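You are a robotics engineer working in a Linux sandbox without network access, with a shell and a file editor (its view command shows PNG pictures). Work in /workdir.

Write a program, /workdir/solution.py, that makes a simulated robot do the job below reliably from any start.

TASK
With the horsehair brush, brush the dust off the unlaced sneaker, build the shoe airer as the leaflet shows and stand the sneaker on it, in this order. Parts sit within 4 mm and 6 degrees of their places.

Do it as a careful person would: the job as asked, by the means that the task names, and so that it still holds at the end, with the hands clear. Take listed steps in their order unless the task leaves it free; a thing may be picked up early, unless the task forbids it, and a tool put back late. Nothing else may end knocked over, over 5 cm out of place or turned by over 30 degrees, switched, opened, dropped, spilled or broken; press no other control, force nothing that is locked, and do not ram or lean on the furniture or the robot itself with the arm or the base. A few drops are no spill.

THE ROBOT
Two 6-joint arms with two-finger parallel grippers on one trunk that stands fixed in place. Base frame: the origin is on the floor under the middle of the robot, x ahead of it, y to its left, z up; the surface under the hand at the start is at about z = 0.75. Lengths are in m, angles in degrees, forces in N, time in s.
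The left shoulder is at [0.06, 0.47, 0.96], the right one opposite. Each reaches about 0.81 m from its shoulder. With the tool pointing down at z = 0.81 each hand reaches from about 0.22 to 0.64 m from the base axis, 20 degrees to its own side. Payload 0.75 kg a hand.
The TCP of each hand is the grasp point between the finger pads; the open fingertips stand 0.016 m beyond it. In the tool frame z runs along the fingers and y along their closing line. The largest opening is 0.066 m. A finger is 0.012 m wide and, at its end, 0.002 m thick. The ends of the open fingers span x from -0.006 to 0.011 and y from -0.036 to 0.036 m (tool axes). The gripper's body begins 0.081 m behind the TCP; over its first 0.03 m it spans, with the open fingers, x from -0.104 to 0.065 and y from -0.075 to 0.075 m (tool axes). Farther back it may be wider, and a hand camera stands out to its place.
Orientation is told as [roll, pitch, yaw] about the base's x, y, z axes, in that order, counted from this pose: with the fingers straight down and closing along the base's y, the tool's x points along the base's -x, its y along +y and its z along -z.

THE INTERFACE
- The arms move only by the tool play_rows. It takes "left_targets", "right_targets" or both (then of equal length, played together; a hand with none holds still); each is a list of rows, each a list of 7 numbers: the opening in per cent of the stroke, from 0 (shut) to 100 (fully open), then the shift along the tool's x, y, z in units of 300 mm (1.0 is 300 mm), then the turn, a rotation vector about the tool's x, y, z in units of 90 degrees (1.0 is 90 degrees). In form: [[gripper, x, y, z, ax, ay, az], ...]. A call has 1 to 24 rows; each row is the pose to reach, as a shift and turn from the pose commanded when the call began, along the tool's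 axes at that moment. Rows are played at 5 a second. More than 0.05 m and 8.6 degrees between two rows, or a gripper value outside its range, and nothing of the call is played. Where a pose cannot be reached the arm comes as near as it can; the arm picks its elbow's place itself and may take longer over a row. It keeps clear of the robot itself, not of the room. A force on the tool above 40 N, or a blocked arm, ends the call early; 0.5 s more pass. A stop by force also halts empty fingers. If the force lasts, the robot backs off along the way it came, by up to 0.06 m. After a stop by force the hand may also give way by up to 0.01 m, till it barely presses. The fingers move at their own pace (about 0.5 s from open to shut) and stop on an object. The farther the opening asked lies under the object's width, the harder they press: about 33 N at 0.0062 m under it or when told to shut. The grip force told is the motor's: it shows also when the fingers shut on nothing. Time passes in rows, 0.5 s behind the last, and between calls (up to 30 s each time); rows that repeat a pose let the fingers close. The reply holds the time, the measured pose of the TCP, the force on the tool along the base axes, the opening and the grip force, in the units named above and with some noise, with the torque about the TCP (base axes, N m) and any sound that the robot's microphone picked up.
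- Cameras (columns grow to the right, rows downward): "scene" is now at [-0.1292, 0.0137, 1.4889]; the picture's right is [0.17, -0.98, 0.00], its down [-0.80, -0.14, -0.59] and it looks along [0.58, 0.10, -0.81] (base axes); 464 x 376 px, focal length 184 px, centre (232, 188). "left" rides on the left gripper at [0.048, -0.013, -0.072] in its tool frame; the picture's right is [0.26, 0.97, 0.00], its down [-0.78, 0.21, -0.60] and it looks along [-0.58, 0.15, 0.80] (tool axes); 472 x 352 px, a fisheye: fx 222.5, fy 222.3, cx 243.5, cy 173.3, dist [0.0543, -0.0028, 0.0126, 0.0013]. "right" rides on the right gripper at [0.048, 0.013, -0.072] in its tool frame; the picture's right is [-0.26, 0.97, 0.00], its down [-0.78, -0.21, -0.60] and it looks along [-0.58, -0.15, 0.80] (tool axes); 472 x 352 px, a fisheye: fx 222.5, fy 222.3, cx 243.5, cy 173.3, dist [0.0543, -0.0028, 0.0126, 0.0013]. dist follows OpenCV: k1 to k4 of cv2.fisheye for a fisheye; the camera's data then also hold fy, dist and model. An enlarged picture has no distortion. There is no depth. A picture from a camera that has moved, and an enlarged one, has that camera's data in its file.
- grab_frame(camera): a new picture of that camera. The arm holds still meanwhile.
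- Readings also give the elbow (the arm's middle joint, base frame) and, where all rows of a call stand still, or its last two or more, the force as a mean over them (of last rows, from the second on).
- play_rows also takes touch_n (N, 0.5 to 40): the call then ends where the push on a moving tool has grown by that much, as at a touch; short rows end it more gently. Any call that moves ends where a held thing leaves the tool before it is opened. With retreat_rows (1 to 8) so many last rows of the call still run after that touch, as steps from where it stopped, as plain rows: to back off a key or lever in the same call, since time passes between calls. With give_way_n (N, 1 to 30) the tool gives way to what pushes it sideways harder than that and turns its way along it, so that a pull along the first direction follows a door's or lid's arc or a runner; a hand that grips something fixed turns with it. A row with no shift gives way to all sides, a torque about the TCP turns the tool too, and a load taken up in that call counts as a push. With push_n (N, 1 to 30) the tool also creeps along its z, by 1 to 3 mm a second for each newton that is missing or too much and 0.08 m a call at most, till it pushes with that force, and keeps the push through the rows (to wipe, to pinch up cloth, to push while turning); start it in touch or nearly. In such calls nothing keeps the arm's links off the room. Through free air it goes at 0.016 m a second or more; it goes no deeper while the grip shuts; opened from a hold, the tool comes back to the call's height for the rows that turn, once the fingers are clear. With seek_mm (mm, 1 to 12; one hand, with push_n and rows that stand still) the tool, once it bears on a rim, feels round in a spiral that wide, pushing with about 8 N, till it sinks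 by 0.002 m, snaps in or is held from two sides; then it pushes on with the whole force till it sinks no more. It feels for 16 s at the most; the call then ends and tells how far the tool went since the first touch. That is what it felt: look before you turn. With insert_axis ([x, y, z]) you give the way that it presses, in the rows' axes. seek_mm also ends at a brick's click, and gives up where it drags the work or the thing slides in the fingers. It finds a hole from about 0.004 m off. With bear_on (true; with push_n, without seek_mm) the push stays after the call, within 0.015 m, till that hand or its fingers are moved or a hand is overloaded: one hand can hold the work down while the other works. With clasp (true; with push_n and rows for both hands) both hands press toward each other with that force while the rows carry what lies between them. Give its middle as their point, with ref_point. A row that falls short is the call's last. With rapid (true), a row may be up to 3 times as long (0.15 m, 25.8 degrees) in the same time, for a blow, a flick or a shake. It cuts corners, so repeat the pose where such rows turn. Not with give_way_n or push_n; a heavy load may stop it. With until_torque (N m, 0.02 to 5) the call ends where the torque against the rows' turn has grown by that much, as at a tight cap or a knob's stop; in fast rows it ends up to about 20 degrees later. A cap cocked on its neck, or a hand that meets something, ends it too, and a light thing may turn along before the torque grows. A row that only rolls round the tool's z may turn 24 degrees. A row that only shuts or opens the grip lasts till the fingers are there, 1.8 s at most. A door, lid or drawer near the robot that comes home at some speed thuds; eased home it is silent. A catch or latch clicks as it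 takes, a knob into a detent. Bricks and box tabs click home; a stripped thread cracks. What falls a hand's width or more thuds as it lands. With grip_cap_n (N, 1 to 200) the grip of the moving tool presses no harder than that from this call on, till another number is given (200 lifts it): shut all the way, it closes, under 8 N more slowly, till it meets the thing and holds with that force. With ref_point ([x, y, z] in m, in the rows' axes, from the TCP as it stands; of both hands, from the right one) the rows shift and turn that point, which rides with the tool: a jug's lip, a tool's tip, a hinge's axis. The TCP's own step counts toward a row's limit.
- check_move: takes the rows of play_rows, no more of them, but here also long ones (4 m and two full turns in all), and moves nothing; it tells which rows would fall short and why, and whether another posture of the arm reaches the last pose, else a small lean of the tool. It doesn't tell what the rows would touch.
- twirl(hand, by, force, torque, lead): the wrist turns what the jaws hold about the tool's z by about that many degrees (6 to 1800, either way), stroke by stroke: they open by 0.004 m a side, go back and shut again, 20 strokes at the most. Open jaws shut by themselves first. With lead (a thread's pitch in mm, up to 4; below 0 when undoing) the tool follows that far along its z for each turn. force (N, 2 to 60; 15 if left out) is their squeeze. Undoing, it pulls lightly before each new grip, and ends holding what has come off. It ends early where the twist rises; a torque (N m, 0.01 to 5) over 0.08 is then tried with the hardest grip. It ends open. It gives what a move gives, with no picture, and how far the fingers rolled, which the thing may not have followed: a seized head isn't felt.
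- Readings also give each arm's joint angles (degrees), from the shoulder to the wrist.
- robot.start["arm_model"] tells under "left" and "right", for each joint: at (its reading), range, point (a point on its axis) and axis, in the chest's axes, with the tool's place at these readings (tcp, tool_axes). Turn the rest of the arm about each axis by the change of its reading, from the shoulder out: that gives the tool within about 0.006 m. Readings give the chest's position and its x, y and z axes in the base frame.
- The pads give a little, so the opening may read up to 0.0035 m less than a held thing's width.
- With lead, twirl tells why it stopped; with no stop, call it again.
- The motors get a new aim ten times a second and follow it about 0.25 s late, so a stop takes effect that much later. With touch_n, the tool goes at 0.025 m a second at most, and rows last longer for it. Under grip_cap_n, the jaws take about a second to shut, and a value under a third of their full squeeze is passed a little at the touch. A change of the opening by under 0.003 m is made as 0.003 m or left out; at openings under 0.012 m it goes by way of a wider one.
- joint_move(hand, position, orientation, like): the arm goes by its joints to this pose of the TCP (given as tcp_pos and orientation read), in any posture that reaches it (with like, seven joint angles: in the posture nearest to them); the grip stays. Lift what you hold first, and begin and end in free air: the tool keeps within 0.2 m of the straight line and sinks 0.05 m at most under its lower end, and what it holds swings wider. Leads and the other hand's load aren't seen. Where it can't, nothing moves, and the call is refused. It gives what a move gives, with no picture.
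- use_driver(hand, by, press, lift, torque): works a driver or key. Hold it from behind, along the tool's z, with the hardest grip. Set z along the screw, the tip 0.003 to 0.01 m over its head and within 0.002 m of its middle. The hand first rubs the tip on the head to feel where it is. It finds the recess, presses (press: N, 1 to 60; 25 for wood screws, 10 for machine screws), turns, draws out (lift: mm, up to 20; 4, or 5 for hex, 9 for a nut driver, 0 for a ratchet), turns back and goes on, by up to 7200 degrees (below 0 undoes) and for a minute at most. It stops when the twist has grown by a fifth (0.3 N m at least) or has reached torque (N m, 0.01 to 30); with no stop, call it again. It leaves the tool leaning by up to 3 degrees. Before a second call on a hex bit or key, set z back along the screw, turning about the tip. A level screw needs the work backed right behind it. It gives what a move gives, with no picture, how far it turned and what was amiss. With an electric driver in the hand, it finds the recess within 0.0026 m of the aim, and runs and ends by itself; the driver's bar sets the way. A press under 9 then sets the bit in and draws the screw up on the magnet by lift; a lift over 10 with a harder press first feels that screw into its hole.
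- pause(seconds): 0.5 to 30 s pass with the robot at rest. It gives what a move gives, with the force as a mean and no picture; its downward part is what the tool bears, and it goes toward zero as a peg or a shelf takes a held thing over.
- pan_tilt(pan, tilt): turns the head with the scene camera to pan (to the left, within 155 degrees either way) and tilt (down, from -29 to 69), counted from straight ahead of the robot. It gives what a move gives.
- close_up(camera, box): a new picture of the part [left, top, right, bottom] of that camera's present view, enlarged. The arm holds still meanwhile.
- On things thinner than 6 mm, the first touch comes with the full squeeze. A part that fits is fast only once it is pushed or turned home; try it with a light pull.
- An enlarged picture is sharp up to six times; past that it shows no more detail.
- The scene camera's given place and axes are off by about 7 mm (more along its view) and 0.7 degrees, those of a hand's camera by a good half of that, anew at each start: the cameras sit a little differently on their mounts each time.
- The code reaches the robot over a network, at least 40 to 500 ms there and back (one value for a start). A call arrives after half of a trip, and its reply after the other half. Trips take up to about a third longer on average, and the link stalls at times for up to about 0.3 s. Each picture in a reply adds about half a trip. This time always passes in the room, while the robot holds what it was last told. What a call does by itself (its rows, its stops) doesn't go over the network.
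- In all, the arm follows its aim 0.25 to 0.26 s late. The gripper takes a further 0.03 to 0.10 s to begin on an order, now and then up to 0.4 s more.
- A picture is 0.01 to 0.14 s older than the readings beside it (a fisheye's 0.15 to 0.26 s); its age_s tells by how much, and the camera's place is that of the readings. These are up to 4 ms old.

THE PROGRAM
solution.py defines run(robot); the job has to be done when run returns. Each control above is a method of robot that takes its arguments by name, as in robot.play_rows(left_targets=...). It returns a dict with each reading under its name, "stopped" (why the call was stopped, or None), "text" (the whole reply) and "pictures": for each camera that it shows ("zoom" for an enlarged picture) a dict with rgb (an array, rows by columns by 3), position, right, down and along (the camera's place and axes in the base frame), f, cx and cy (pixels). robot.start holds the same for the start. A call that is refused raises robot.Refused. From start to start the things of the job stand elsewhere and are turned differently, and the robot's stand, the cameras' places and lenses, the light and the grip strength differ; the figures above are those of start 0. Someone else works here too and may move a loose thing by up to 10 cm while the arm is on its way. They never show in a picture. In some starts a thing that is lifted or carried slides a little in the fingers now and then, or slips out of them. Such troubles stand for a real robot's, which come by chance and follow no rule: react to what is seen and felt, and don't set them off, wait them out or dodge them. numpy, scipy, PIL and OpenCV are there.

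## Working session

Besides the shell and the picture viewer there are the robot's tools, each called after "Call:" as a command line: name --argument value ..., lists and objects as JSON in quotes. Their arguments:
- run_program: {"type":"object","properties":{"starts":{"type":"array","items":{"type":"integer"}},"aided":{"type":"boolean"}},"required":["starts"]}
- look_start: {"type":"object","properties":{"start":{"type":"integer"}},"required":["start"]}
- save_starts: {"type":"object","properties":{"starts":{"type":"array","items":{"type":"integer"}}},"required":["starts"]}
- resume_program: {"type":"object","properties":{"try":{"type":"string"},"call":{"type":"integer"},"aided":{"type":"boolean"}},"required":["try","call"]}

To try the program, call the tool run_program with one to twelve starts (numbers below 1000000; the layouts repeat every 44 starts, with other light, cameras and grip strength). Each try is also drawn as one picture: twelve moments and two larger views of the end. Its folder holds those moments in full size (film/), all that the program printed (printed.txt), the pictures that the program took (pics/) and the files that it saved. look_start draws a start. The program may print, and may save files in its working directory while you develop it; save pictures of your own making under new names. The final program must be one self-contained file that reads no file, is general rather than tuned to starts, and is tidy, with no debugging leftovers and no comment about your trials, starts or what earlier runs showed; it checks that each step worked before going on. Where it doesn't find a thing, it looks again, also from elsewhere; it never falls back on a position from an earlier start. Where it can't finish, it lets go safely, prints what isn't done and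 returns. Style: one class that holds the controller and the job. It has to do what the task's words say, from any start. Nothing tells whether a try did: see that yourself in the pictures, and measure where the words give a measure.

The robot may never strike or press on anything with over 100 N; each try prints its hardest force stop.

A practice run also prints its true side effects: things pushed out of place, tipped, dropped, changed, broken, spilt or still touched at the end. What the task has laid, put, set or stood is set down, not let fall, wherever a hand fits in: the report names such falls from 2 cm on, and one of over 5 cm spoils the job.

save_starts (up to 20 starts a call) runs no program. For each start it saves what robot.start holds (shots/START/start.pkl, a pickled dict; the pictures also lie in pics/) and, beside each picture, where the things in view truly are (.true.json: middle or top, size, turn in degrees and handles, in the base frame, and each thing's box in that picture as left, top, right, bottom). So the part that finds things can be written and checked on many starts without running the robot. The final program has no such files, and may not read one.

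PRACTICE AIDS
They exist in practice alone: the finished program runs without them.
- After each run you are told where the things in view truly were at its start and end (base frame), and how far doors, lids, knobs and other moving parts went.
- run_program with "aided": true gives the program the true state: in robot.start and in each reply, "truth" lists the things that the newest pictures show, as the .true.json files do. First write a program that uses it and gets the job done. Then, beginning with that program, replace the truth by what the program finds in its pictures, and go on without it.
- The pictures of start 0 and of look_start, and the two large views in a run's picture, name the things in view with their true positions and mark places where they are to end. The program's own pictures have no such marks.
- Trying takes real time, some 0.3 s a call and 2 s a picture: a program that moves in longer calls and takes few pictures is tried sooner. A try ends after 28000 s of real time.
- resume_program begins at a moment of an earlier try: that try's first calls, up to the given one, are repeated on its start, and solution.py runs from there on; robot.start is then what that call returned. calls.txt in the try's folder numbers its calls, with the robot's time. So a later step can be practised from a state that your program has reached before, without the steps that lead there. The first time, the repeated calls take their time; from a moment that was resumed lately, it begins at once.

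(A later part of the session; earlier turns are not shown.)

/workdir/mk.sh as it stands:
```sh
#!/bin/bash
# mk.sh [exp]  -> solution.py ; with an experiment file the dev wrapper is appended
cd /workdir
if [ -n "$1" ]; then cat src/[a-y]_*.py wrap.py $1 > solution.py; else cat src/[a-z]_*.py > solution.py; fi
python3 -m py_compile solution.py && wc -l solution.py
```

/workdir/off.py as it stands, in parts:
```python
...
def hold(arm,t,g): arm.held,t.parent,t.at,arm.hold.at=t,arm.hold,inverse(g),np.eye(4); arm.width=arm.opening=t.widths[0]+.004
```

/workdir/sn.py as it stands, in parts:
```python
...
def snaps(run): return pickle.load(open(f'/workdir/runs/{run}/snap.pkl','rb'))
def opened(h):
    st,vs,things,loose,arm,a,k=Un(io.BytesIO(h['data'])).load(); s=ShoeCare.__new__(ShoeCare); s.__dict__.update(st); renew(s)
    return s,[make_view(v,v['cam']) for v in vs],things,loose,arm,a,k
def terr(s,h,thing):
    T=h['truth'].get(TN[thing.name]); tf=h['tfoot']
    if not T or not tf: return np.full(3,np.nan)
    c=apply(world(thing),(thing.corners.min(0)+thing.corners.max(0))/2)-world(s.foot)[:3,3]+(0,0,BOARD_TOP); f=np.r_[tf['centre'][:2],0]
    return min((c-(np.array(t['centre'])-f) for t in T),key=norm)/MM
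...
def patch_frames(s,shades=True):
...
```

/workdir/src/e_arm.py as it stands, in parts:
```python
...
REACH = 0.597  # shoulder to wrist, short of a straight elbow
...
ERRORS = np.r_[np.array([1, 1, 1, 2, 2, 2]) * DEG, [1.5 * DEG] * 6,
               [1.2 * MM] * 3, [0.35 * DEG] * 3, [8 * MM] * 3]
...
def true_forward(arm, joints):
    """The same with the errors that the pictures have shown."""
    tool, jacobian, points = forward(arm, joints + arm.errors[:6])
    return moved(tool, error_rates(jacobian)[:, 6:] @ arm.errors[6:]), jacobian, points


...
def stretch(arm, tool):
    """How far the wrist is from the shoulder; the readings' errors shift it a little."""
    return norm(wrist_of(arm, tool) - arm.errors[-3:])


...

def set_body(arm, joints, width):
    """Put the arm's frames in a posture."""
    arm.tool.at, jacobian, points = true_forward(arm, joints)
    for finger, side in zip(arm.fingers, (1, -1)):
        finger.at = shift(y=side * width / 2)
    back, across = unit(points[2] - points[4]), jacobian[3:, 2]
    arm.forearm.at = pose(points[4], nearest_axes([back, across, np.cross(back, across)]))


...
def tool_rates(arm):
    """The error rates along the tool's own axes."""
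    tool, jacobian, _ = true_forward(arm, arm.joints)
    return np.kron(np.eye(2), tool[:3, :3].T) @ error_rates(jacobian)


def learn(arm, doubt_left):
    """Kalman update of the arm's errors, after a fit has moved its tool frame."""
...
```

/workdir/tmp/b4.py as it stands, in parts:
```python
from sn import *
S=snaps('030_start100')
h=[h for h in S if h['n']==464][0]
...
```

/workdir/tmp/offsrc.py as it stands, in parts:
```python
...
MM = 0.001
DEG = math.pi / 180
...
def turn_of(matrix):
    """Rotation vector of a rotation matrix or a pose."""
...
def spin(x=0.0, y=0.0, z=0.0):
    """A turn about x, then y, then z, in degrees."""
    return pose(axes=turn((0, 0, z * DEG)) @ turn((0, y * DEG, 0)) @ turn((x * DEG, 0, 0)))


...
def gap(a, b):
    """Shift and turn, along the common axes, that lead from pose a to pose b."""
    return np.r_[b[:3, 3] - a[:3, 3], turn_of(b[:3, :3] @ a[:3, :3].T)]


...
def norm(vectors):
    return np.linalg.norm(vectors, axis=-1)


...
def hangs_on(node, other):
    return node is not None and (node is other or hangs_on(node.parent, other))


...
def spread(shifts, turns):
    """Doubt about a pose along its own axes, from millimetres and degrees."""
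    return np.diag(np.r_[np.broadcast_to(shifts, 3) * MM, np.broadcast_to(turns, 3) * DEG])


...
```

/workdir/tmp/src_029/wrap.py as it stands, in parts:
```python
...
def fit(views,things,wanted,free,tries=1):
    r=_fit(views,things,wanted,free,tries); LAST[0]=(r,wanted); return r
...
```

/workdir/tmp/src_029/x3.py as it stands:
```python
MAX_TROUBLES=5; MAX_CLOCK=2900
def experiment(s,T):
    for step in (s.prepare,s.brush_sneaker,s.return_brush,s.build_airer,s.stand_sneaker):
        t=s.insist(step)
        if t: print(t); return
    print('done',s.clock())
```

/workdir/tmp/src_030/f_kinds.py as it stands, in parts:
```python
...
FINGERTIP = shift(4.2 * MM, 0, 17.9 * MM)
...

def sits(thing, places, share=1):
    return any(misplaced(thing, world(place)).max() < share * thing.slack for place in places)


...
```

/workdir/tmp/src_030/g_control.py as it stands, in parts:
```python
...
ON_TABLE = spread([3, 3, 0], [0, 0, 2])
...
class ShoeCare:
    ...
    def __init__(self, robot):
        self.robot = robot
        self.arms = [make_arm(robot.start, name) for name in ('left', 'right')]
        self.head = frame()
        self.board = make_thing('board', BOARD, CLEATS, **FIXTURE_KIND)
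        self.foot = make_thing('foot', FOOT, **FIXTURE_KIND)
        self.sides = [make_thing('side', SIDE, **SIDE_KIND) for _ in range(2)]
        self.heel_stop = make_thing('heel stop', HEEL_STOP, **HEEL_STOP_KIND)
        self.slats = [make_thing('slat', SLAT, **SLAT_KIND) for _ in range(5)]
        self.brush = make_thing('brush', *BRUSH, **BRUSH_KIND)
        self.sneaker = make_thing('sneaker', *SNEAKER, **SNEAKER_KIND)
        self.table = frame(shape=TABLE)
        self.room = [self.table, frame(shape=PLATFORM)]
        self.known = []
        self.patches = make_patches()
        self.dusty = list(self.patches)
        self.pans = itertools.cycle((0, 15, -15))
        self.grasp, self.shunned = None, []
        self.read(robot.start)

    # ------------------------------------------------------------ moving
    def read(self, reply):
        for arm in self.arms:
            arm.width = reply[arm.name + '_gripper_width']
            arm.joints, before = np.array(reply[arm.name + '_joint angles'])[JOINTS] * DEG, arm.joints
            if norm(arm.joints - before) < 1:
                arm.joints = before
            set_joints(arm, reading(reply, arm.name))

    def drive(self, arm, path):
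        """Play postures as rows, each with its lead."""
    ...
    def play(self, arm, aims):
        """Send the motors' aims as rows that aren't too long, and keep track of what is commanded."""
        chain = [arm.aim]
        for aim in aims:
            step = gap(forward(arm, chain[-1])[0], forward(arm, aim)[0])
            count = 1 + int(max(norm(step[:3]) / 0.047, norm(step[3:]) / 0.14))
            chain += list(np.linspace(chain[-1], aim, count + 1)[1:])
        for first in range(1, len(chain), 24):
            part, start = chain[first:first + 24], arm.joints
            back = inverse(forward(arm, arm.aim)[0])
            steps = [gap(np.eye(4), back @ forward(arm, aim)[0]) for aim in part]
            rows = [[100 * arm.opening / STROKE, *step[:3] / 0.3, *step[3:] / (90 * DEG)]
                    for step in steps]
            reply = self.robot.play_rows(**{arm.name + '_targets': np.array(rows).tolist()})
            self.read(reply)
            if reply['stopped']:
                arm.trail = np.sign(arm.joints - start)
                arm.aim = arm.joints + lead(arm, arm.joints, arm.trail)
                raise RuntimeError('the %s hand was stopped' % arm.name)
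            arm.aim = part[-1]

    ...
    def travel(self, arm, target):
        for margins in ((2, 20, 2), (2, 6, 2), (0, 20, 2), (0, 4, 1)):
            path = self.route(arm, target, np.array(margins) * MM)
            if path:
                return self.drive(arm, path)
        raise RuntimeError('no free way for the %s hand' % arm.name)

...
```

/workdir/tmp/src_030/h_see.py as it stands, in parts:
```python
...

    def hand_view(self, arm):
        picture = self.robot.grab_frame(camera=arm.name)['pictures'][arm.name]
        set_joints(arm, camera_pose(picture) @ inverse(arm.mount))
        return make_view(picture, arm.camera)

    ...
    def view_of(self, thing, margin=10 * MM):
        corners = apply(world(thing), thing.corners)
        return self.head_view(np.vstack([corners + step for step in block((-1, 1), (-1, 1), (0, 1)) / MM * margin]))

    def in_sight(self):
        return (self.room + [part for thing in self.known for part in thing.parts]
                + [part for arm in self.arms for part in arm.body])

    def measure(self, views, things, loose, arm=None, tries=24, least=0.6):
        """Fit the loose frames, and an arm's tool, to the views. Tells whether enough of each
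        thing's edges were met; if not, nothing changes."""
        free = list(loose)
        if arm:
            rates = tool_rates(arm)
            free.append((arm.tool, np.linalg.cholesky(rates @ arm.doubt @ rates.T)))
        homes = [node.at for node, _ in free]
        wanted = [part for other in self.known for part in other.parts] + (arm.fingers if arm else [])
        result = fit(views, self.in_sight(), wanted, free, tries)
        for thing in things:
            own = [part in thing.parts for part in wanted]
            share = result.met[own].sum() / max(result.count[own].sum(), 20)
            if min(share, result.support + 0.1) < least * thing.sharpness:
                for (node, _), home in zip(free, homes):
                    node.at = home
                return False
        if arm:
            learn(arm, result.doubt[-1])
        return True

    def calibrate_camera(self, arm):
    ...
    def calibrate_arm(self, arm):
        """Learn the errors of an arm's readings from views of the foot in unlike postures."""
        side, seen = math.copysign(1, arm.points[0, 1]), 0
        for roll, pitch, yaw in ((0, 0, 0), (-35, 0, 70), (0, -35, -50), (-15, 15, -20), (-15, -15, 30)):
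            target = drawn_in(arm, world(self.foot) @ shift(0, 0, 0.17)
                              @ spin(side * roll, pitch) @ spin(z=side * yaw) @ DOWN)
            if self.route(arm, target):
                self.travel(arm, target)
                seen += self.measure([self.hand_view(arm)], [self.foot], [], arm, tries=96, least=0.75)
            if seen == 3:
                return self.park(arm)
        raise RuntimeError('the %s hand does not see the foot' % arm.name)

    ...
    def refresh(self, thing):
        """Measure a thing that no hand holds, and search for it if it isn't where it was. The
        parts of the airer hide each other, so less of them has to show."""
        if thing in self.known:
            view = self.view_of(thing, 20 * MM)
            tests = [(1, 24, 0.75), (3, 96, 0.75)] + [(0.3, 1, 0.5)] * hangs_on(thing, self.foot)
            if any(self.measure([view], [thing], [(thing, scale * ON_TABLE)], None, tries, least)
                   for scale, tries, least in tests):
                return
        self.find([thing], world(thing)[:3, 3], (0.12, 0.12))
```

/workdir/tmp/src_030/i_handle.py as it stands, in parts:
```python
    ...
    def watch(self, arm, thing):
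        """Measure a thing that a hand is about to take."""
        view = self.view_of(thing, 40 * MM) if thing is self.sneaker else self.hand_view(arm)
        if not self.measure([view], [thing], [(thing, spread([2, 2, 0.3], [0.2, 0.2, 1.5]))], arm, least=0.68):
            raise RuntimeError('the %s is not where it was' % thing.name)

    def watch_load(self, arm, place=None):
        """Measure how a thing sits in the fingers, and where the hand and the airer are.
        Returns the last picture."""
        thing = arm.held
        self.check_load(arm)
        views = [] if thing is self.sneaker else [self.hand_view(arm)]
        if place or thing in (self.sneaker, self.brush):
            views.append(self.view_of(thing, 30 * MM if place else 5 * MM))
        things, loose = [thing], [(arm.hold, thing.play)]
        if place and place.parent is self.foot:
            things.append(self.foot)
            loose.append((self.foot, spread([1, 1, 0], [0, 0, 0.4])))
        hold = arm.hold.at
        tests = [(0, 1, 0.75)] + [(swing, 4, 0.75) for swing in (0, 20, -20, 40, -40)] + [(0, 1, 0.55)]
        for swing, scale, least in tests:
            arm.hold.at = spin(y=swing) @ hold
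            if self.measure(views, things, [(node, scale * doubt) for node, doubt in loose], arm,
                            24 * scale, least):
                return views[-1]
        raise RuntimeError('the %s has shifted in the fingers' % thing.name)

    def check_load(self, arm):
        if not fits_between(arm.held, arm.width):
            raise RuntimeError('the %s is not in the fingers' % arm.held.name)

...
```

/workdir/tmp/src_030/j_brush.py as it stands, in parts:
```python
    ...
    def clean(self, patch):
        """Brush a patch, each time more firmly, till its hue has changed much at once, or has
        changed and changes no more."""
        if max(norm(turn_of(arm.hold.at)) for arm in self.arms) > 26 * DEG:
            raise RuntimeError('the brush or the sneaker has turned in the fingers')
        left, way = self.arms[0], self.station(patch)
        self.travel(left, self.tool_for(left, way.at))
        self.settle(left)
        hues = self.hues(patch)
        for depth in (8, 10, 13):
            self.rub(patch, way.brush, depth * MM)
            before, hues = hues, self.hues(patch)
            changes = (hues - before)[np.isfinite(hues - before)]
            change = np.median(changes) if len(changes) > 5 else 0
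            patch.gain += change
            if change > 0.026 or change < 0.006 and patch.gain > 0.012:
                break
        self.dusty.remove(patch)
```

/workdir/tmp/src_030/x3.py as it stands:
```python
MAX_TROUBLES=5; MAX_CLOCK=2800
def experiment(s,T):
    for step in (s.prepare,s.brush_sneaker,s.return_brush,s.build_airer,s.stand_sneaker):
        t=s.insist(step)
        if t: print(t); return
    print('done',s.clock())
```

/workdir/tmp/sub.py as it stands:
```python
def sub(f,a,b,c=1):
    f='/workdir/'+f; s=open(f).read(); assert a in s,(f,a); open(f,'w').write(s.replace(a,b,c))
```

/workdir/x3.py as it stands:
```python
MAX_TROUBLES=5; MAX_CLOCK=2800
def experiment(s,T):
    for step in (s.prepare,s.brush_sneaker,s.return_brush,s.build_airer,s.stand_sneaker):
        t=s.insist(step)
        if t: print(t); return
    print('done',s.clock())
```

```bash
cd /workdir; cat > /tmp/e.py <<'E'
from sub import sub
sub('src/g_control.py','''        self.grasp, self.shunned = None, []
''','''        self.grasp, self.shunned = None, []
        self.moving = False
''')
sub('src/g_control.py','''            self.read(reply)
            if reply['stopped']:''','''            self.read(reply)
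            self.moving = True
            if reply['stopped']:''')
sub('src/g_control.py','''            if path:
                return self.drive(arm, path)
''','''            if path:
                return self.drive(arm, eased(arm, path))
''')
sub('src/e_arm.py','''def set_body(arm, joints, width):''','''def eased(arm, path):
    """A path at half the pace where the elbow is nearly straight: haste reads as a force there."""
    result = []
    for ends in zip([arm.joints] + path, path):
        if max(stretch(arm, true_forward(arm, joints)[0]) for joints in ends) > REACH - 0.012:
            result.append(np.mean(ends, axis=0))
        result.append(ends[1])
    return result


def set_body(arm, joints, width):''')
sub('src/h_see.py','''    def hand_view(self, arm):
        picture''','''    def steady(self):
        """Let the arms come to rest, for a picture is older than the readings beside it."""
        if self.moving:
            self.read(self.robot.pause(seconds=0.5))
            self.moving = False

    def hand_view(self, arm):
        self.steady()
        picture''')
sub('src/h_see.py','''    def measure(self, views, things, loose, arm=None, tries=24, least=0.6):
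        """Fit the loose frames, and an arm's tool, to the views. Tells whether enough of each
        thing's edges were met; if not, nothing changes."""
        free = list(loose)
        if arm:
            rates = tool_rates(arm)
            free.append((arm.tool, np.linalg.cholesky(rates @ arm.doubt @ rates.T)))
        homes = [node.at for node, _ in free]
        wanted = [part for other in self.known for part in other.parts] + (arm.fingers if arm else [])
        result = fit(views, self.in_sight(), wanted, free, tries)
        for thing in things:
            own = [part in thing.parts for part in wanted]
            share = result.met[own].sum() / max(result.count[own].sum(), 20)
            if min(share, result.support + 0.1) < least * thing.sharpness:
                for (node, _), home in zip(free, homes):
                    node.at = home
                return False
        if arm:
            learn(arm, result.doubt[-1])
        return True
''','''    def measure(self, views, things, loose, arm=None, least=0.6, wider=1, tries=24):
        """Fit the loose frames, and an arm's tool, to the views, with their doubts made wider.
        Tells whether enough of each thing's edges were met; if not, nothing changes."""
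        free = [(node, wider * scale) for node, scale in loose]
        if arm:
            rates, doubt = tool_rates(arm), arm.doubt + 0.02 * (wider - 1) * np.diag(ERRORS ** 2)
            free.append((arm.tool, np.linalg.cholesky(rates @ doubt @ rates.T)))
        homes = [node.at for node, _ in free]
        wanted = [part for other in self.known for part in other.parts] + (arm.fingers if arm else [])
        result = fit(views, self.in_sight(), wanted, free, math.ceil(tries * wider))
        for thing, most in zip(things, (result.support + 0.1, 1)):
            own = [part in thing.parts for part in wanted]
            share = result.met[own].sum() / max(result.count[own].sum(), 20)
            if min(share, most) < least * thing.sharpness:
                for (node, _), home in zip(free, homes):
                    node.at = home
                return False
        if arm:
            arm.doubt = doubt
            learn(arm, result.doubt[-1])
        return True
''')
sub('src/h_see.py','''self.measure([self.hand_view(arm)], [self.foot], [], arm, tries=96, least=0.75)''','''self.measure([self.hand_view(arm)], [self.foot], [], arm, 0.75, tries=96)''')
sub('src/h_see.py','''            tests = [(1, 24, 0.75), (3, 96, 0.75)] + [(0.3, 1, 0.5)] * hangs_on(thing, self.foot)
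            if any(self.measure([view], [thing], [(thing, scale * ON_TABLE)], None, tries, least)
                   for scale, tries, least in tests):
''','''            tests = [(0.75, 1), (0.75, 3.5)] + [(0.5, 0.3, 1)] * hangs_on(thing, self.foot)
            if any(self.measure([view], [thing], [(thing, ON_TABLE)], None, *test) for test in tests):
''')
sub('src/i_handle.py','''        view = self.view_of(thing, 40 * MM) if thing is self.sneaker else self.hand_view(arm)
        if not self.measure([view], [thing], [(thing, spread([2, 2, 0.3], [0.2, 0.2, 1.5]))], arm, least=0.68):
            raise RuntimeError''','''        self.steady()
        view = self.view_of(thing, 40 * MM) if thing is self.sneaker else self.hand_view(arm)
        loose = [(thing, spread([2, 2, 0.3], [0.2, 0.2, 1.5]))]
        if not any(self.measure([view], [thing], loose, arm, *test) for test in ((0.68, 1), (0.72, 3))):
            raise RuntimeError''')
sub('src/i_handle.py','''        thing = arm.held
        self.check_load(arm)
        views''','''        thing = arm.held
        self.steady()
        self.check_load(arm)
        views''')
sub('src/i_handle.py','''        tests = [(0, 1, 0.75)] + [(swing, 4, 0.75) for swing in (0, 20, -20, 40, -40)] + [(0, 1, 0.55)]
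        for swing, scale, least in tests:
            arm.hold.at = spin(y=swing) @ hold
            if self.measure(views, things, [(node, scale * doubt) for node, doubt in loose], arm,
                            24 * scale, least):
                return views[-1]
        raise RuntimeError('the %s has shifted in the fingers' % thing.name)
''','''        guesses = [(0, 1)] + [(swing, 4) for swing in (0, 20, -20, 40, -40)]
        for least, count in ((0.75, 6), (0.62, 6), (0.52, 2)):
            for swing, wider in guesses[:count]:
                arm.hold.at = spin(y=swing) @ hold
                if self.measure(views, things, loose, arm, least, wider):
                    return views[-1]
        raise RuntimeError('the %s has shifted in the fingers' % thing.name)
''')
sub('src/j_brush.py','''        if max(norm(turn_of(arm.hold.at)) for arm in self.arms) > 26 * DEG:
            raise RuntimeError('the brush or the sneaker has turned in the fingers')
''','''        if any(loosened(arm.hold.at) for arm in self.arms):
            raise RuntimeError('the brush or the sneaker has slid in the fingers')
''')
sub('src/f_kinds.py','''def sits(thing''','''def loosened(hold):
    """Whether a load has turned or slid so far in the fingers that it needs a new grasp."""
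    slide = gap(FINGERTIP, hold @ FINGERTIP)
    return norm(slide[:3]) > 12 * MM or norm(slide[3:]) > 26 * DEG


def sits(thing''')
E
PYTHONPATH=tmp python3 /tmp/e.py; grep -n "pause\|def measure" mock.py replay.py wrap.py; for r in 61 107 97 100; do grep CLEAN runs/030_start$r/dev.txt | sed 's/.*holds//' | tr '\n' ';'; echo; echo; done
```

```text
mock.py:12:    def measure(s,*a,**k): s.t+=.4; return True
wrap.py:46:    def measure(self,views,things,loose,arm=None,*a,**kw):
 [ 2. -0. -1. -5. -3. -3.] [ 2. -0. -1.  3. -6.  1.] t=197; [ 2. -0.  0. -3. -3. -2.] [ 2. -1. -1.  3. -6.  1.] t=234; [ 1.  0.  0. -3. -3. -2.] [ 3. -1. -1.  1. -9.  1.] t=267; [ 1.  0.  0. -2. -3. -2.] [ 4. -0. -1. -0. -9.  1.] t=301; [ 1.  0. -1. -4. -3. -2.] [  4.  -0.  -1.   0. -10.   1.] t=328; [ 1.  0. -2. -3. -2. -2.] [  4.  -0.  -1.  -0. -10.   0.] t=359; [ 2.  0. -2. -3. -2. -2.] [  5.  -0.  -1.  -0. -10.   0.] t=396; [ 2.  0. -2. -3. -2. -2.] [  5.  -0.  -1.  -1. -10.   0.] t=428; [ 2.  0. -1. -2. -2. -2.] [  5.  -0.  -1.  -0. -10.   0.] t=464; [ 1.  0. -2. -3. -2. -2.] [  5.   0.  -1.  -1. -10.  -0.] t=494; [ 1.  0. -2. -3. -2. -2.] [  5.   0.  -2.  -0. -11.  -0.] t=524; [ 1.  0. -2. -4. -1. -2.] [  5.   0.  -1.  -0. -10.  -0.] t=555; [ 1.  0. -2. -3. -1. -2.] [  6.   0.  -1.  -1. -12.  -0.] t=584; [ 0.  0. -1. -5.  1. -0.] [  6.   0.  -2.  -1. -13.  -0.] t=610; [ 2.  0. -2. -3.  2. -1.] [  6.   0.  -2.  -1. -13.  -0.] t=636; [ 0.  0. -2. -3.  6. -0.] [  6.   0.  -2.  -1. -13.  -0.] t=664; [-1. -0.  2. -1.  1.  1.] [  8.   0.   0.  -2. -20.   0.] t=743; [-0. -0.  2.  0.  0.  1.] [ 10.   0.   1.  -2. -21.  -1.] t=811; [ 1. -0.  1.  0.  2.  1.] [ 11.   0.   1.  -1. -21.  -1.] t=877; [ 0. -0.  0.  1.  1.  1.] [ 10.   0.   2.  -1. -21.  -1.] t=916; [-0. -0. -0.  2.  3.  1.] [ 13.   0.   3.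  -1. -24.  -1.] t=1014; [-0. -0. -3.  2.  4.  2.] [ 13.   0.   4.  -1. -27.  -1.] t=1082; [-2. -1. -3. -1.  4.  1.] [ 2. -0. -2.  2.  0. -0.] t=1198; [-3. -0. -2. -1.  1.  1.] [ 2. -0. -2.  2. -0. -0.] t=1251; [-4. -1. -2. -2.  1.  1.] [ 2. -0. -2.  2. -1. -0.] t=1280; [-5. -1. -2. -1.  4.  1.] [ 2. -0. -2.  2. -1. -0.] t=1308; [-5. -1. -2. -1.  6.  2.] [ 2. -0. -2.  2. -1. -0.] t=1394; [-5. -1. -2. -2.  7.  2.] [ 3. -0. -2.  2. -3. -0.] t=1425;

 [ 0.  0. -3. -1.  1. -2.] [-1.  0. -4.  0. -1. -1.] t=322; [ 1.  0. -3. -2.  0. -2.] [-1.  0. -4.  0. -1. -1.] t=355; [-0.  0. -4. -2.  0. -1.] [-1.  0. -4.  0. -1. -1.] t=389; [ 0. -0. -4. -2.  1. -1.] [-0.  1. -4.  0. -1. -1.] t=420; [ 1. -0. -5. -2.  1. -1.] [-0.  1. -4. -0. -1. -1.] t=480; [ 1. -0. -5. -2.  1. -1.] [-0.  0. -4.  0. -1. -0.] t=512; [ 1. -0. -5. -1.  1. -1.] [ 0.  0. -4.  0. -1. -0.] t=551; [ 1. -0. -5. -2.  1. -1.] [ 0.  1. -4.  1. -1. -1.] t=588; [ 1.  0. -5. -1.  1. -1.] [ 0.  1. -4.  0. -1. -0.] t=624; [ 0. -0. -5. -2.  1. -1.] [ 1.  1. -4.  0. -1. -0.] t=662; [ 0. -0. -5. -1.  1. -1.] [ 1.  0. -4.  0. -2. -0.] t=696; [-0. -0. -5. -4.  3.  0.] [ 1.  0. -4.  0. -1. -0.] t=732; [ 0. -0. -6. -3.  4. -1.] [ 1.  0. -4.  0. -2. -0.] t=764; [-0. -0. -5. -3.  8.  1.] [ 1.  0. -4.  0. -1. -0.] t=792; [-3. -0. -6. -6. 21.  3.] [ 1.  0. -4.  0. -2. -0.] t=869; [-3. -0. -6. -5. 21.  3.] [ 2.  0. -4.  0. -2. -0.] t=899; [-2. -1. -1.  0.  3.  1.] [ 1.  0. -4. -0. -2. -0.] t=1023; [-2. -1. -3.  0.  3.  1.] [ 1.  0. -4. -0. -3. -0.] t=1103; [-1. -1. -3.  0.  3.  1.] [ 1.  0. -4. -1. -3. -0.] t=1164; [-1. -1. -2.  0.  3.  1.] [ 1.  0. -4. -0. -3. -0.] t=1198; [-2. -1. -4.  1.  6.  1.] [ 1.  0. -4. -1. -3. -0.] t=1290; [-2. -1. -4. -1.  5.  2.] [ 1.  0. -4. -1. -3. -0.] t=1322; [-1. -1. -4.  1.  7.  0.] [ 1.  0. -4. -1. -3.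 -0.] t=1350; [-3. -1. -2.  4.  8. -0.] [ 2.  0. -4. -1. -4. -0.] t=1414; [-1.  0. -1.  2. 15.  1.] [ 1.  0. -4. -1. -4. -0.] t=1447; [-2. -0. -0.  3. 18. -1.] [ 1.  0. -4. -1. -4. -0.] t=1474; [ 2. -1.  0.  3. 25. -2.] [-0.  1. -4. -1.  9. -0.] t=1560; [ 0. -1. -0.  6. 25. -4.] [-1.  1. -4. -1.  9. -1.] t=1593;

 [-3.  1.  9. -3. 21.  0.] [-2. -0. -2. -0. -2.  0.] t=198; [-0.  1.  4. -4. 21.  0.] [-2. -0. -3.  0. -1.  0.] t=238; [-1.  0.  3. -3. 20.  1.] [-1. -0. -3. -0. -1.  0.] t=269; [-2.  0.  3. -3. 20.  1.] [-0. -0. -2.  3. -9.  1.] t=352; [-2.  0.  4. -4. 21.  2.] [  1.  -0.  -1.   4. -14.   1.] t=384; [ 0.  0.  4. -3. 21.  2.] [  2.  -0.  -1.   4. -18.   1.] t=414; [ 0.  0.  3. -3. 21.  2.] [  2.  -0.  -2.   4. -18.   1.] t=447; [ 0.  0.  4. -3. 21.  2.] [  2.  -0.  -1.   5. -18.   1.] t=478; [ 0.  1.  4. -3. 21.  2.] [  3.  -0.  -1.   6. -22.   1.] t=509; [-0.  1.  5. -3. 21.  2.] [  3.  -0.  -0.   6. -23.   1.] t=538; [-0.  1.  5. -3. 21.  3.] [  3.  -0.  -1.   6. -23.   1.] t=562; [ -1.   0.   6. -10.  24.   6.] [  5.   0.  -1.   6. -29.   1.] t=592; [-6. -0. -2. -2.  5.  0.] [ -4.   0.  22.   2. -11.  -1.] t=774; [-6. -0. -3. -1.  5.  0.] [ -5.  -0.  21.   5. -18.   0.] t=803; [-8. -0. -3. -2.  5.  1.] [ -5.  -0.  21.   5. -19.   0.] t=866; [-7. -1. -3. -2.  5.  1.] [ -5.  -1.  21.   5. -19.   0.] t=900; [-8. -1. -4. -2.  6.  1.] [ -5.  -1.  21.   6. -19.   1.] t=931; [-10.  -1.  -6.  -1.   6.   1.] [ -4.  -1.  21.   3. -15.   0.] t=972; [-11.  -2.  -7.  -1.   6.   1.] [ -4.  -1.  21.   4. -14.   0.] t=999; [-11.  -2.  -7.   1.   9.  -2.] [-2.  0. 23.  2. -0.  0.] t=1053; [-12.  -2.  -7.  -1.   9.   1.] [-2. -0. 23.  0. -6.  0.] t=1080; [-12.  -2.  -6.  -0.  12.  -2.] [-2. -0. 23. -0. -8.  0.] t=1107; [-13.  -2.  -5.  -0.  15.  -2.] [ -4.  -0.  21.   4. -25.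   1.] t=1177; [-13.  -2.  -4.  -1.  15.  -2.] [ -4.  -0.  20.   4. -31.   1.] t=1204; [-0.  0. -1. -5.  0. -0.] [-2.  1.  3.  4. -0.  0.] t=1335; [-1. -0. -0. -3.  4.  1.] [-2.  1.  3.  4. -0.  0.] t=1360; [ 1. -0. -1. -2.  6.  0.] [-1.  0.  3.  3. -6.  1.] t=1388; [ 1. -0. -2. -3.  8.  0.] [-0.  0.  2.  1. -9.  0.] t=1414;

 [ 1. -0. -6. -3. -0. -1.] [-1. -0. -1.  3.  0.  0.] t=177; [ 0. -0. -5. -2. -0. -1.] [ 0. -0.  0.  2. -1.  1.] t=216; [-2. -0. -6. -2.  1. -0.] [ 1. -0.  0.  3. -1.  1.] t=245; [ 0.  0. -4. -2.  0. -0.] [ 0. -1.  0.  2. -1.  1.] t=275; [-3. -0. -6. -3.  0. -1.] [ 1. -1.  0.  2. -0.  1.] t=302; [-2.  0. -5. -3.  0. -1.] [ 2. -1.  1.  2. -4.  2.] t=332; [ 0.  0. -7. -2. -0. -1.] [ 2. -1.  1.  3. -2.  2.] t=364; [ 2.  0. -6. -2.  1. -1.] [ 2. -1.  1.  3. -2.  1.] t=394; [-0.  0. -7. -2.  0. -1.] [ 2. -1.  1.  3. -3.  1.] t=429; [-0.  0. -7. -3.  0. -1.] [ 2. -1.  0.  3. -3.  1.] t=458; [ 0.  0. -7. -3.  1. -2.] [ 2. -1.  1.  3. -3.  1.] t=485; [-0.  0. -8. -6.  2. -1.] [ 3. -1.  1.  3. -3.  1.] t=515; [ 1. -0. -9. -6.  2. -1.] [ 3. -0.  0.  3. -3.  1.] t=540; [-0. -0. -8. -3.  5. -0.] [ 2. -0.  1.  3. -3.  1.] t=566; [-2.  0. -7. -2.  6. -1.] [ 2. -0.  1.  3. -4.  1.] t=592; [-2.  0. -8. -3.  7. -0.] [ 2. -0.  1.  3. -3.  1.] t=618; [-4.  0.  2. -3.  2.  2.] [ 2. -0.  1.  2. -3.  1.] t=689; [-4.  0.  2. -4.  1.  1.] [ 2. -0.  1.  2. -4.  1.] t=716; [-1. -0. -2. -3.  2.  2.] [ 2. -0.  1.  0. -3.  1.] t=776; [-2. -0. -1. -4.  1.  1.] [ 2. -1.  1.  1. -4.  1.] t=810; [-2. -0. -2. -3.  1.  2.] [ 2. -1.  0.  2. -4.  1.] t=840; [-3. -0. -3. -2.  3.  2.] [ 2. -1.  1.  1. -2.  1.] t=930; [-3. -0. -3. -2.  3.  2.] [ 2. -1.  1.  2. -2.  1.] t=958; [-5. -0. -0. -1.  3.  2.] [1. 0. 0. 5. 4. 0.] t=1118; [-4. -0. -2. -2.  3.  2.] [1. 0. 1. 6. 5. 0.] t=1142; [-6. -0.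 -1. -1.  8.  1.] [0. 0. 0. 6. 4. 0.] t=1167; [-8. -0.  1. -2. 13.  2.] [1. 0. 1. 5. 5. 1.] t=1241; [-8. -0. -0. -0. 18. -1.] [ 1. -0.  0.  5.  5.  1.] t=1290;
```

```bash
cd /workdir; cat mock.py | head -60; cat mocks.sh
```

```text
# kinematic mock of the whole job: ./py mock.py layouts...
from off import *
import random
class Mock(ShoeCare):
    t=0; pics=0
    def drive(s,arm,path):
        s.t+=len(path)*.2+.8*(1+len(path)//24); arm.joints=path[-1]; set_body(arm,arm.joints,arm.width)
    def grip(s,arm,o,rows=3): s.t+=1.4; arm.opening=o; arm.width=o if o else s._w
    def settle(s,arm): s.t+=1
    def hand_view(s,arm): s.pics+=1; s.t+=.4
    def view_of(s,*a): s.pics+=1; s.t+=.4; return 1
    def measure(s,*a,**k): s.t+=.4; return True
    def hues(s,p): s.watch_load(s.arms[0]); p.n=getattr(p,'n',0)+1; return np.full(9,.03*(p.n>1))
    def pick(s,thing,way):
        s._w=sum(thing.widths)/2 if thing is not s.sneaker else .008; way.arm.width=thing.gape; g=way.grasp.at
        s.out.append('%s:%s%.0f'%(thing.name[:5],way.arm.name[0].upper(),way.cost)+('/lean%.0f'%(turn_of(way.lean)[0]/DEG) if abs(way.lean[1,2])>.01 else '')); super().pick(thing,way)
    def put(s,arm,place):
        s.out.append('>%.0f,%.0f'%tuple((inverse(world(s.board))@world(place))[:2,3]/MM)); super().put(arm,place)
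    def clean(s,p):
        super().clean(p); L=s.arms[0]
        if p.axes[2,2]>.35 and s.slip<22: s.slip+=4; L.hold.at=L.hold.at@L.held.at@shift(-.066,0,.075)@spin(y=4)@shift(.066,0,-.075)@inverse(L.held.at)
        if sum(q.side==p.side for q in s.dusty)==0: s.slip=0
def trial(k,steps,seed=None):
    s=world_of(k); s.__class__=Mock; s.out=[]; s.slip=0; t0=time.process_time()
    if seed is not None:
        r=np.random.default_rng(seed)
        for a in s.arms: a.errors[:6]=r.normal(size=6)*ERRORS[:6]; a.errors[-3:]=r.normal(size=3)*5*MM; put_arm(s,a,PARKED[a.name])
    have=[t for t in s.slats+[s.heel_stop] if t in s.known]
    for t,y in zip(s.slats+[s.heel_stop],(-.17,-.213,-.256,-.299,-.342,-.385)):
        if t not in s.known:
            for y in (-.385,-.342,-.299,-.256,-.213,-.17):
                t.at=world(s.board)@shift(0,y)
                if all(distance(t,o,.02)>.01 for o in have): break
            s.known.append(t); have.append(t)
    for st in steps:
        t1=s.t
        try:
            if st=='quick_brush': s.dusty=[p for i,p in enumerate(s.patches) if i in (8,20)]; [setattr(p,'gain',1) for p in s.patches]; s.brush_sneaker()
            else: getattr(s,st)()
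            s.out.append('[%.0fs]'%(s.t-t1))
        except RuntimeError as e:
            s.out.append('FAIL %s: %s'%(st,e)); s.out.append(' < '.join(f.name for f in traceback.extract_tb(e.__traceback__)[:0:-1])); pickle.dump({k:v for k,v in s.__dict__.items() if k!='robot'},open('/workdir/tmp/fail%d.pkl'%k,'wb')); break
    print(k,' '.join(s.out),'cpu %.0f pics %d'%(time.process_time()-t0,s.pics),flush=True); return s
if __name__=='__main__':
    steps=[{'b':'brush_sneaker','q':'quick_brush','r':'return_brush','a':'build_airer','s':'stand_sneaker'}[c] for c in sys.argv[1]]
    for k in sys.argv[2:]: trial(int(k),steps,int(k))
#!/bin/bash
# mocks.sh steps layouts... (two processes)
cd /workdir; st=$1; shift; a=(); b=(); i=0
for k in "$@"; do if ((i++%2)); then b+=($k); else a+=($k); fi; done
timeout 560 ./py mock.py $st ${a[@]} > tmp/m0.txt 2>&1 &
sleep 1; timeout 560 ./py mock.py $st ${b[@]} > tmp/m1.txt 2>&1; wait; cat tmp/m0.txt tmp/m1.txt | sort -n | cut -c1-${W:-520}
```

```bash
cd /workdir; sed -i 's/MAX_TROUBLES=5; MAX_CLOCK=2800/MAX_TROUBLES=8; MAX_CLOCK=3100/' x3.py; ./mk.sh x3.py; cp -r src tmp/src_031; cp x3.py tmp/src_031/; timeout 300 ./mocks.sh qras 3 19; cat > tmp/b7.py <<'E'
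from sn import *
S=snaps('030_start100')
for n in (39,464,657,673):
    h=[h for h in S if h['n']==n][0]
    s,vs,things,loose,arm,a,k=opened(h); patch_frames(s)
    print(n,things[0].name,[s.measure(vs,things,loose,arm,*t) for t in ((0.68,1),(0.72,3),(.62,4))],terr(s,h,things[0]))
E
./py tmp/b7.py
```

```text
1861 solution.py
3 brush:R2 sneak:L13 >220,220 sneak:L15 >190,220 [178s] >175,-92 [24s] side:L1 >58,0 side:L1 >-58,0 heel :R16/lean-30 >0,110 slat:R8 >0,66 slat:R2 >0,22 slat:R2 >0,-22 slat:R2 >0,-66 slat:R3/lean-10 >0,-110 [278s] sneak:L8 >0,-34 [33s] cpu 28 pics 130
19 brush:R14/lean-22 >0,-60 brush:R2 sneak:L15 >220,220 sneak:L15 >190,220 [220s] >0,-60 brush:R8 >175,-118 [55s] side:L1 >58,0 side:L1 >-58,0 heel :R18/lean-24 >0,-22 heel :L1 >0,110 slat:R13 >0,-22 slat:L6 >0,66 slat:R6 >0,22 slat:R3 >0,-22 slat:R2 >0,-66 slat:R3/lean-10 >0,-110 [350s] sneak:L9 >0,-34 [34s] cpu 58 pics 166
39 brush [False, True, True] [0.59 1.6  0.16]
464 sneaker [False, True, True] [-3.28 -0.15  3.09]
657 side [False, False, False] [-0.07  0.23  0.86]
673 side [False, True, True] [0.36 0.45 0.02]
```

Call:
run_program --starts '[20,21,22,23]' --aided false

```text
start 20: the program ran to its end; ended at 1407 s after 749 calls; force stops 0; side effects: none; picture: runs/031_start20/film.png
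truly, at the start (base frame, m): horsehair brush middle [0.45, -0.084, 0.771], turned -101.0 degrees; unlaced sneaker middle [0.492, 0.133, 0.814], turned -87.0 degrees; notched airer side middle [0.215, 0.31, 0.794], turned -90.0 degrees; notched airer side middle [0.315, 0.31, 0.794], turned -90.0 degrees; heel stop middle [0.265, -0.35, 0.777], turned -90.0 degrees; airer slat middle [0.265, -0.307, 0.763], turned -90.0 degrees; airer slat middle [0.265, -0.264, 0.763], turned -90.0 degrees; airer slat middle [0.265, -0.221, 0.763], turned -90.0 degrees; airer slat middle [0.265, -0.178, 0.763], turned -90.0 degrees; airer slat middle [0.265, -0.135, 0.763], turned -90.0 degrees; shoe stacker middle [0.541, -0.245, 0.824], turned -92.0 degrees; airer foot middle [0.265, 0.035, 0.765], turned -90.0 degrees; airer parts board middle [0.265, 0.035, 0.759], turned -90.0 degrees; laced sneaker middle [0.532, -0.243, 0.805], turned 6.0 degrees; tin lid middle [0.48, -0.435, 0.767], turned -80.0 degrees; small spray bottle trigger middle [0.425, -0.565, 0.93], turned to -0.0 degrees (shut 0.0, open 20.0)
truly, at the end (base frame, m): horsehair brush middle [0.456, -0.083, 0.771], turned -101.0 degrees; unlaced sneaker middle [0.46, 0.256, 0.814], turned -92.0 degrees; notched airer side middle [0.215, 0.31, 0.794], turned -90.0 degrees; notched airer side middle [0.323, 0.034, 0.798], turned -90.0 degrees; heel stop middle [0.265, -0.35, 0.777], turned -90.0 degrees; airer slat middle [0.265, -0.307, 0.763], turned -90.0 degrees; airer slat middle [0.265, -0.264, 0.763], turned -90.0 degrees; airer slat middle [0.265, -0.221, 0.763], turned -90.0 degrees; airer slat middle [0.265, -0.178, 0.763], turned -90.0 degrees; airer slat middle [0.265, -0.135, 0.763], turned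 -90.0 degrees; small spray bottle trigger middle [0.425, -0.565, 0.93], turned to -0.0 degrees (shut 0.0, open 20.0); leaflet middle [0.286, -0.591, 0.883], turned -90.0 degrees; small spray bottle middle [0.455, -0.56, 0.862], turned 10.0 degrees; shoe dryer switch middle [0.549, -0.735, 0.845], turned to -8.0 degrees (shut -8.0, open 8.0); tin lid middle [0.48, -0.435, 0.767], turned -80.0 degrees; shoe dryer lid middle [0.712, -0.645, 0.922], turned to -0.0 degrees (shut 0.0, open 97.0)
truly, parts that move: small spray bottle trigger turns from 0 (shut) to 20 (open) degrees: -0 at the start, -0 to -0 on the way, -0 at the end; shoe dryer lid turns from 0 (shut) to 97 (open) degrees: -0 at the start, -0 to -0 on the way, -0 at the end; shoe dryer switch turns from -8 (shut) to 8 (open) degrees: -8 at the start, -8 to -8 on the way, -8 at the end
too many troubles

start 21: the program ran to its end; ended at 1231 s after 633 calls; force stops 0; side effects: none; picture: runs/031_start21/film.png
truly, at the start (base frame, m): horsehair brush middle [0.506, 0.069, 0.771], turned -82.0 degrees; unlaced sneaker middle [0.523, 0.293, 0.814], turned -82.0 degrees; notched airer side middle [0.265, 0.46, 0.794], turned -90.0 degrees; notched airer side middle [0.365, 0.46, 0.794], turned -90.0 degrees; heel stop middle [0.315, -0.2, 0.777], turned -90.0 degrees; airer slat middle [0.315, -0.157, 0.763], turned -90.0 degrees; airer slat middle [0.315, -0.114, 0.763], turned -90.0 degrees; airer slat middle [0.414, -0.143, 0.763], turned 0.0 degrees; airer slat middle [0.415, 0.077, 0.763], turned 2.0 degrees; airer slat middle [0.306, -0.019, 0.763], turned -111.0 degrees; shoe stacker middle [0.591, -0.095, 0.824], turned -92.0 degrees; airer foot middle [0.315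, 0.185, 0.765], turned -90.0 degrees; airer parts board middle [0.315, 0.185, 0.759], turned -90.0 degrees; laced sneaker middle [0.582, -0.093, 0.805], turned 6.0 degrees; tin lid middle [0.53, -0.285, 0.767], turned -80.0 degrees; microfibre cloth middle [0.67, 0.053, 0.762], its own corners [[0.602, -0.001, 0.757], [0.682, 0.115, 0.768], [0.786, 0.076, 0.752], [0.646, 0.141, 0.768]], 44% lying open
truly, at the end (base frame, m): horsehair brush middle [0.348, 0.026, 0.789], turned -99.0 degrees; unlaced sneaker middle [0.525, 0.292, 0.814], turned -82.0 degrees; notched airer side middle [0.265, 0.46, 0.794], turned -90.0 degrees; notched airer side middle [0.365, 0.46, 0.794], turned -90.0 degrees; heel stop middle [0.315, -0.2, 0.777], turned -90.0 degrees; airer slat middle [0.315, -0.157, 0.763], turned -90.0 degrees; airer slat middle [0.315, -0.114, 0.763], turned -90.0 degrees; airer slat middle [0.414, -0.143, 0.763], turned 0.0 degrees; airer slat middle [0.415, 0.077, 0.763], turned 2.0 degrees; airer slat middle [0.306, -0.019, 0.763], turned -111.0 degrees; small spray bottle trigger middle [0.475, -0.415, 0.93], turned to -0.0 degrees (shut 0.0, open 20.0); leaflet middle [0.314, -0.433, 0.883], turned -92.0 degrees; small spray bottle middle [0.505, -0.41, 0.862], turned 10.0 degrees; shoe dryer switch middle [0.599, -0.585, 0.845], turned to -8.0 degrees (shut -8.0, open 8.0)
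truly, parts that move: small spray bottle trigger turns from 0 (shut) to 20 (open) degrees: -0 at the start, -0 to -0 on the way, -0 at the end; shoe dryer switch turns from -8 (shut) to 8 (open) degrees: -8 at the start, -8 to -8 on the way, -8 at the end
too many troubles

start 22: the program ran to its end; ended at 2138 s after 999 calls; force stops 0; side effects: none; picture: runs/031_start22/film.png
truly, at the start (base frame, m): horsehair brush middle [0.508, 0.033, 0.771], turned 58.0 degrees; unlaced sneaker middle [0.567, 0.295, 0.814], turned 71.0 degrees; notched airer side middle [0.265, 0.36, 0.794], turned -90.0 degrees; notched airer side middle [0.365, 0.36, 0.794], turned -90.0 degrees; heel stop middle [0.315, -0.3, 0.777], turned -90.0 degrees; airer slat middle [0.315, -0.257, 0.763], turned -90.0 degrees; airer slat middle [0.315, -0.214, 0.763], turned -90.0 degrees; airer slat middle [0.315, -0.171, 0.763], turned -90.0 degrees; airer slat middle [0.315, -0.128, 0.763], turned -90.0 degrees; airer slat middle [0.315, -0.085, 0.763], turned -90.0 degrees; airer foot middle [0.315, 0.085, 0.765], turned -90.0 degrees; airer parts board middle [0.315, 0.085, 0.759], turned -90.0 degrees; shoe stacker middle [0.591, -0.195, 0.824], turned -92.0 degrees; laced sneaker middle [0.582, -0.193, 0.805], turned 6.0 degrees
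truly, at the end (base frame, m): horsehair brush middle [0.512, 0.03, 0.771], turned 58.0 degrees; unlaced sneaker middle [0.318, 0.057, 0.894], turned -90.0 degrees; notched airer side middle [0.258, 0.085, 0.798], turned -90.0 degrees; notched airer side middle [0.374, 0.084, 0.798], turned -90.0 degrees; heel stop middle [0.315, 0.194, 0.816], turned -90.0 degrees; airer slat middle [0.318, -0.026, 0.833], turned -90.0 degrees; airer slat middle [0.316, 0.018, 0.827], turned -90.0 degrees; airer slat middle [0.316, 0.063, 0.821], turned -90.0 degrees; airer slat middle [0.318, 0.106, 0.814], turned -90.0 degrees; airer slat middle [0.315, 0.15, 0.808], turned -90.0 degrees; small spray bottle trigger middle [0.475, -0.515, 0.93], turned to -0.0 degrees (shut 0.0, open 20.0); leaflet middle [0.31, -0.541, 0.883], turned -90.0 degrees; small spray bottle middle [0.505, -0.51, 0.862], turned 10.0 degrees; tin lid middle [0.53, -0.385, 0.767], turned -80.0 degrees
truly, parts that move: small spray bottle trigger turns from 0 (shut) to 20 (open) degrees: -0 at the start, -0 to -0 on the way, -0 at the end
done 2137.6

start 23: the program ran to its end; ended at 1852 s after 936 calls; force stops 0; side effects: none; picture: runs/031_start23/film.png
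truly, at the start (base frame, m): horsehair brush middle [0.498, -0.134, 0.771], turned -65.0 degrees; unlaced sneaker middle [0.56, 0.095, 0.814], turned -78.0 degrees; notched airer side middle [0.265, 0.26, 0.794], turned -90.0 degrees; notched airer side middle [0.365, 0.26, 0.794], turned -90.0 degrees; heel stop middle [0.315, -0.4, 0.777], turned -90.0 degrees; airer slat middle [0.315, -0.357, 0.763], turned -90.0 degrees; airer slat middle [0.315, -0.314, 0.763], turned -90.0 degrees; airer slat middle [0.315, -0.271, 0.763], turned -90.0 degrees; airer slat middle [0.315, -0.228, 0.763], turned -90.0 degrees; airer slat middle [0.315, -0.185, 0.763], turned -90.0 degrees; airer foot middle [0.315, -0.015, 0.765], turned -90.0 degrees; airer parts board middle [0.315, -0.015, 0.759], turned -90.0 degrees; shoe stacker middle [0.591, -0.295, 0.824], turned -92.0 degrees; small spray bottle trigger middle [0.475, -0.615, 0.93], turned to -0.0 degrees (shut 0.0, open 20.0); laced sneaker middle [0.582, -0.293, 0.805], turned 6.0 degrees; tin lid middle [0.53, -0.485, 0.767], turned -80.0 degrees
truly, at the end (base frame, m): horsehair brush middle [0.499, -0.134, 0.771], turned -66.0 degrees; unlaced sneaker middle [0.318, -0.041, 0.894], turned -90.0 degrees; notched airer side middle [0.258, -0.014, 0.798], turned -90.0 degrees; notched airer side middle [0.374, -0.015, 0.798], turned -90.0 degrees; heel stop middle [0.316, 0.096, 0.816], turned -90.0 degrees; airer slat middle [0.316, -0.125, 0.833], turned -90.0 degrees; airer slat middle [0.315, -0.081, 0.827], turned -90.0 degrees; airer slat middle [0.318, -0.037, 0.821], turned -90.0 degrees; airer slat middle [0.317, 0.007, 0.814], turned -90.0 degrees; airer slat middle [0.317, 0.051, 0.808], turned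 -90.0 degrees; small spray bottle trigger middle [0.475, -0.615, 0.93], turned to -0.0 degrees (shut 0.0, open 20.0); leaflet middle [0.31, -0.64, 0.883], turned -90.0 degrees; small spray bottle middle [0.505, -0.61, 0.862], turned 10.0 degrees; tin lid middle [0.53, -0.485, 0.767], turned -80.0 degrees
truly, parts that move: small spray bottle trigger turns from 0 (shut) to 20 (open) degrees: -0 at the start, -0 to -0 on the way, -0 at the end
solution.py:1795: RuntimeWarning: All-NaN slice encountered
  log('CLEAN',s.patches.index(patch),'gain %.3f'%patch.gain,(np.nanmedian(d,1)*1000).round(),np.isfinite(d).sum(1),'holds',*[mmdeg(gap(np.eye(4),a.hold.at)).round() for a in s.arms],'t=%.0f'%s.clock())
done 1851.6
```

```bash
cd /workdir; for r in 20 21 22 23; do echo == $r; grep -E "TROUBLE|STOP|FIND" runs/031_start$r/dev.txt | cut -c1-170; done; grep -E "PICK|PUT|RELEASED" runs/031_start21/dev.txt | cut -c1-170
```

```text
== 20
#21 FIND slat
#22 FIND heel stop
#23 FIND brush
#24 FIND sneaker
#658 TROUBLE RuntimeError('no hand can take the side where it is to go') carry<bring<install<build_airer t=1386
#671 TROUBLE RuntimeError('no hand can take the side where it is to go') carry<bring<install<build_airer t=1386
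#684 TROUBLE RuntimeError('no hand can take the side where it is to go') carry<bring<install<build_airer t=1386
#697 TROUBLE RuntimeError('no hand can take the side where it is to go') carry<bring<install<build_airer t=1386
#710 TROUBLE RuntimeError('no hand can take the side where it is to go') carry<bring<install<build_airer t=1386
#723 TROUBLE RuntimeError('no hand can take the side where it is to go') carry<bring<install<build_airer t=1386
#736 TROUBLE RuntimeError('no hand can take the side where it is to go') carry<bring<install<build_airer t=1386
#749 TROUBLE RuntimeError('no hand can take the side where it is to go') carry<bring<install<build_airer t=1386
== 21
#21 FIND slat
#34 FIND heel stop
#35 FIND brush
#36 FIND sneaker
#320 TROUBLE RuntimeError('the brush or the sneaker has slid in the fingers') clean<clean<brush_sneaker t=663
#373 STOP stopped in row 10 (right hand): the held thing left the tool; the commanded pose is now the measured one
#373 TROUBLE RuntimeError('the right hand was stopped') play<drive<travel<rest_brush<brush_sneaker t=736
#384 FIND brush
#389 TROUBLE RuntimeError('the brush is not where it was') watch<pick<pick<carry<bring<brush_sneaker t=754
#407 TROUBLE RuntimeError('the brush is not where it was') watch<pick<pick<carry<bring<brush_sneaker t=775
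#428 TROUBLE RuntimeError('the brush is not where it was') watch<pick<pick<carry<bring<brush_sneaker t=799
#441 FIND brush
#484 FIND brush
#527 TROUBLE RuntimeError('the brush was not found') find<find<refresh<bring<brush_sneaker t=1017
#537 FIND brush
#580 TROUBLE RuntimeError('the brush was not found') find<find<refresh<bring<brush_sneaker t=1124
#590 FIND brush
#633 TROUBLE RuntimeError('the brush was not found') find<find<refresh<bring<brush_sneaker t=1231
== 22
#21 FIND slat
#22 FIND heel stop
#23 FIND brush
#24 FIND sneaker
#293 TROUBLE RuntimeError('the brush or the sneaker has slid in the fingers') clean<clean<brush_sneaker t=680
#976 FIND sneaker
== 23
#21 FIND slat
#22 FIND heel stop
#23 FIND brush
#24 FIND sneaker
#815 TROUBLE RuntimeError('the slat is not where it was') watch<pick<pick<carry<bring<install<build_airer t=1696
#824 FIND slat
#61 PICK brush left cost 9.3 grasp [-23.   0.  37.   0. -10.   0.] lean 0 t=126
#70 PUT brush left (-0 -60 4.0 y-90.0)
#86 RELEASED brush off [ 1.5  1.2  0.   0.   0.  -0. ] misplaced [1.5 1.2 0. ]  t=165
#86 PICK brush right cost 3.2 grasp [44.  0. 36.  0.  6.  0.] lean 8 t=165
#102 PICK sneaker left cost 13.3 grasp [-65.  35.  79.   9.  -9.   8.] lean 0 t=191
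#320 PUT sneaker left (208 107 -6.0 y-82.2)
#333 RELEASED sneaker off [ 0.8  2.6  0.  -0.  -0.   0.3] misplaced [1.  3.2 0. ]  t=685
#333 PUT brush right (2 -62 4.0 y-90.4)
#350 RELEASED brush off [-0.8  2.8  0.   0.   0.  -0.1] misplaced [0.8 2.9 0. ]  t=712
#362 PICK brush right cost 3.7 grasp [44.  0. 36.  0.  6.  0.] lean 8 t=712
#385 PICK brush right cost 4.2 grasp [41.  0. 36.  0. -3.  0.] lean -8 t=741
#403 PICK brush right cost 5.3 grasp [ 38.   0.  37.   0. -12.   0.] lean -8 t=762
#421 PICK brush right cost 5.4 grasp [-40.   0.  37.   9.  -0. 180.] lean 8 t=784
```

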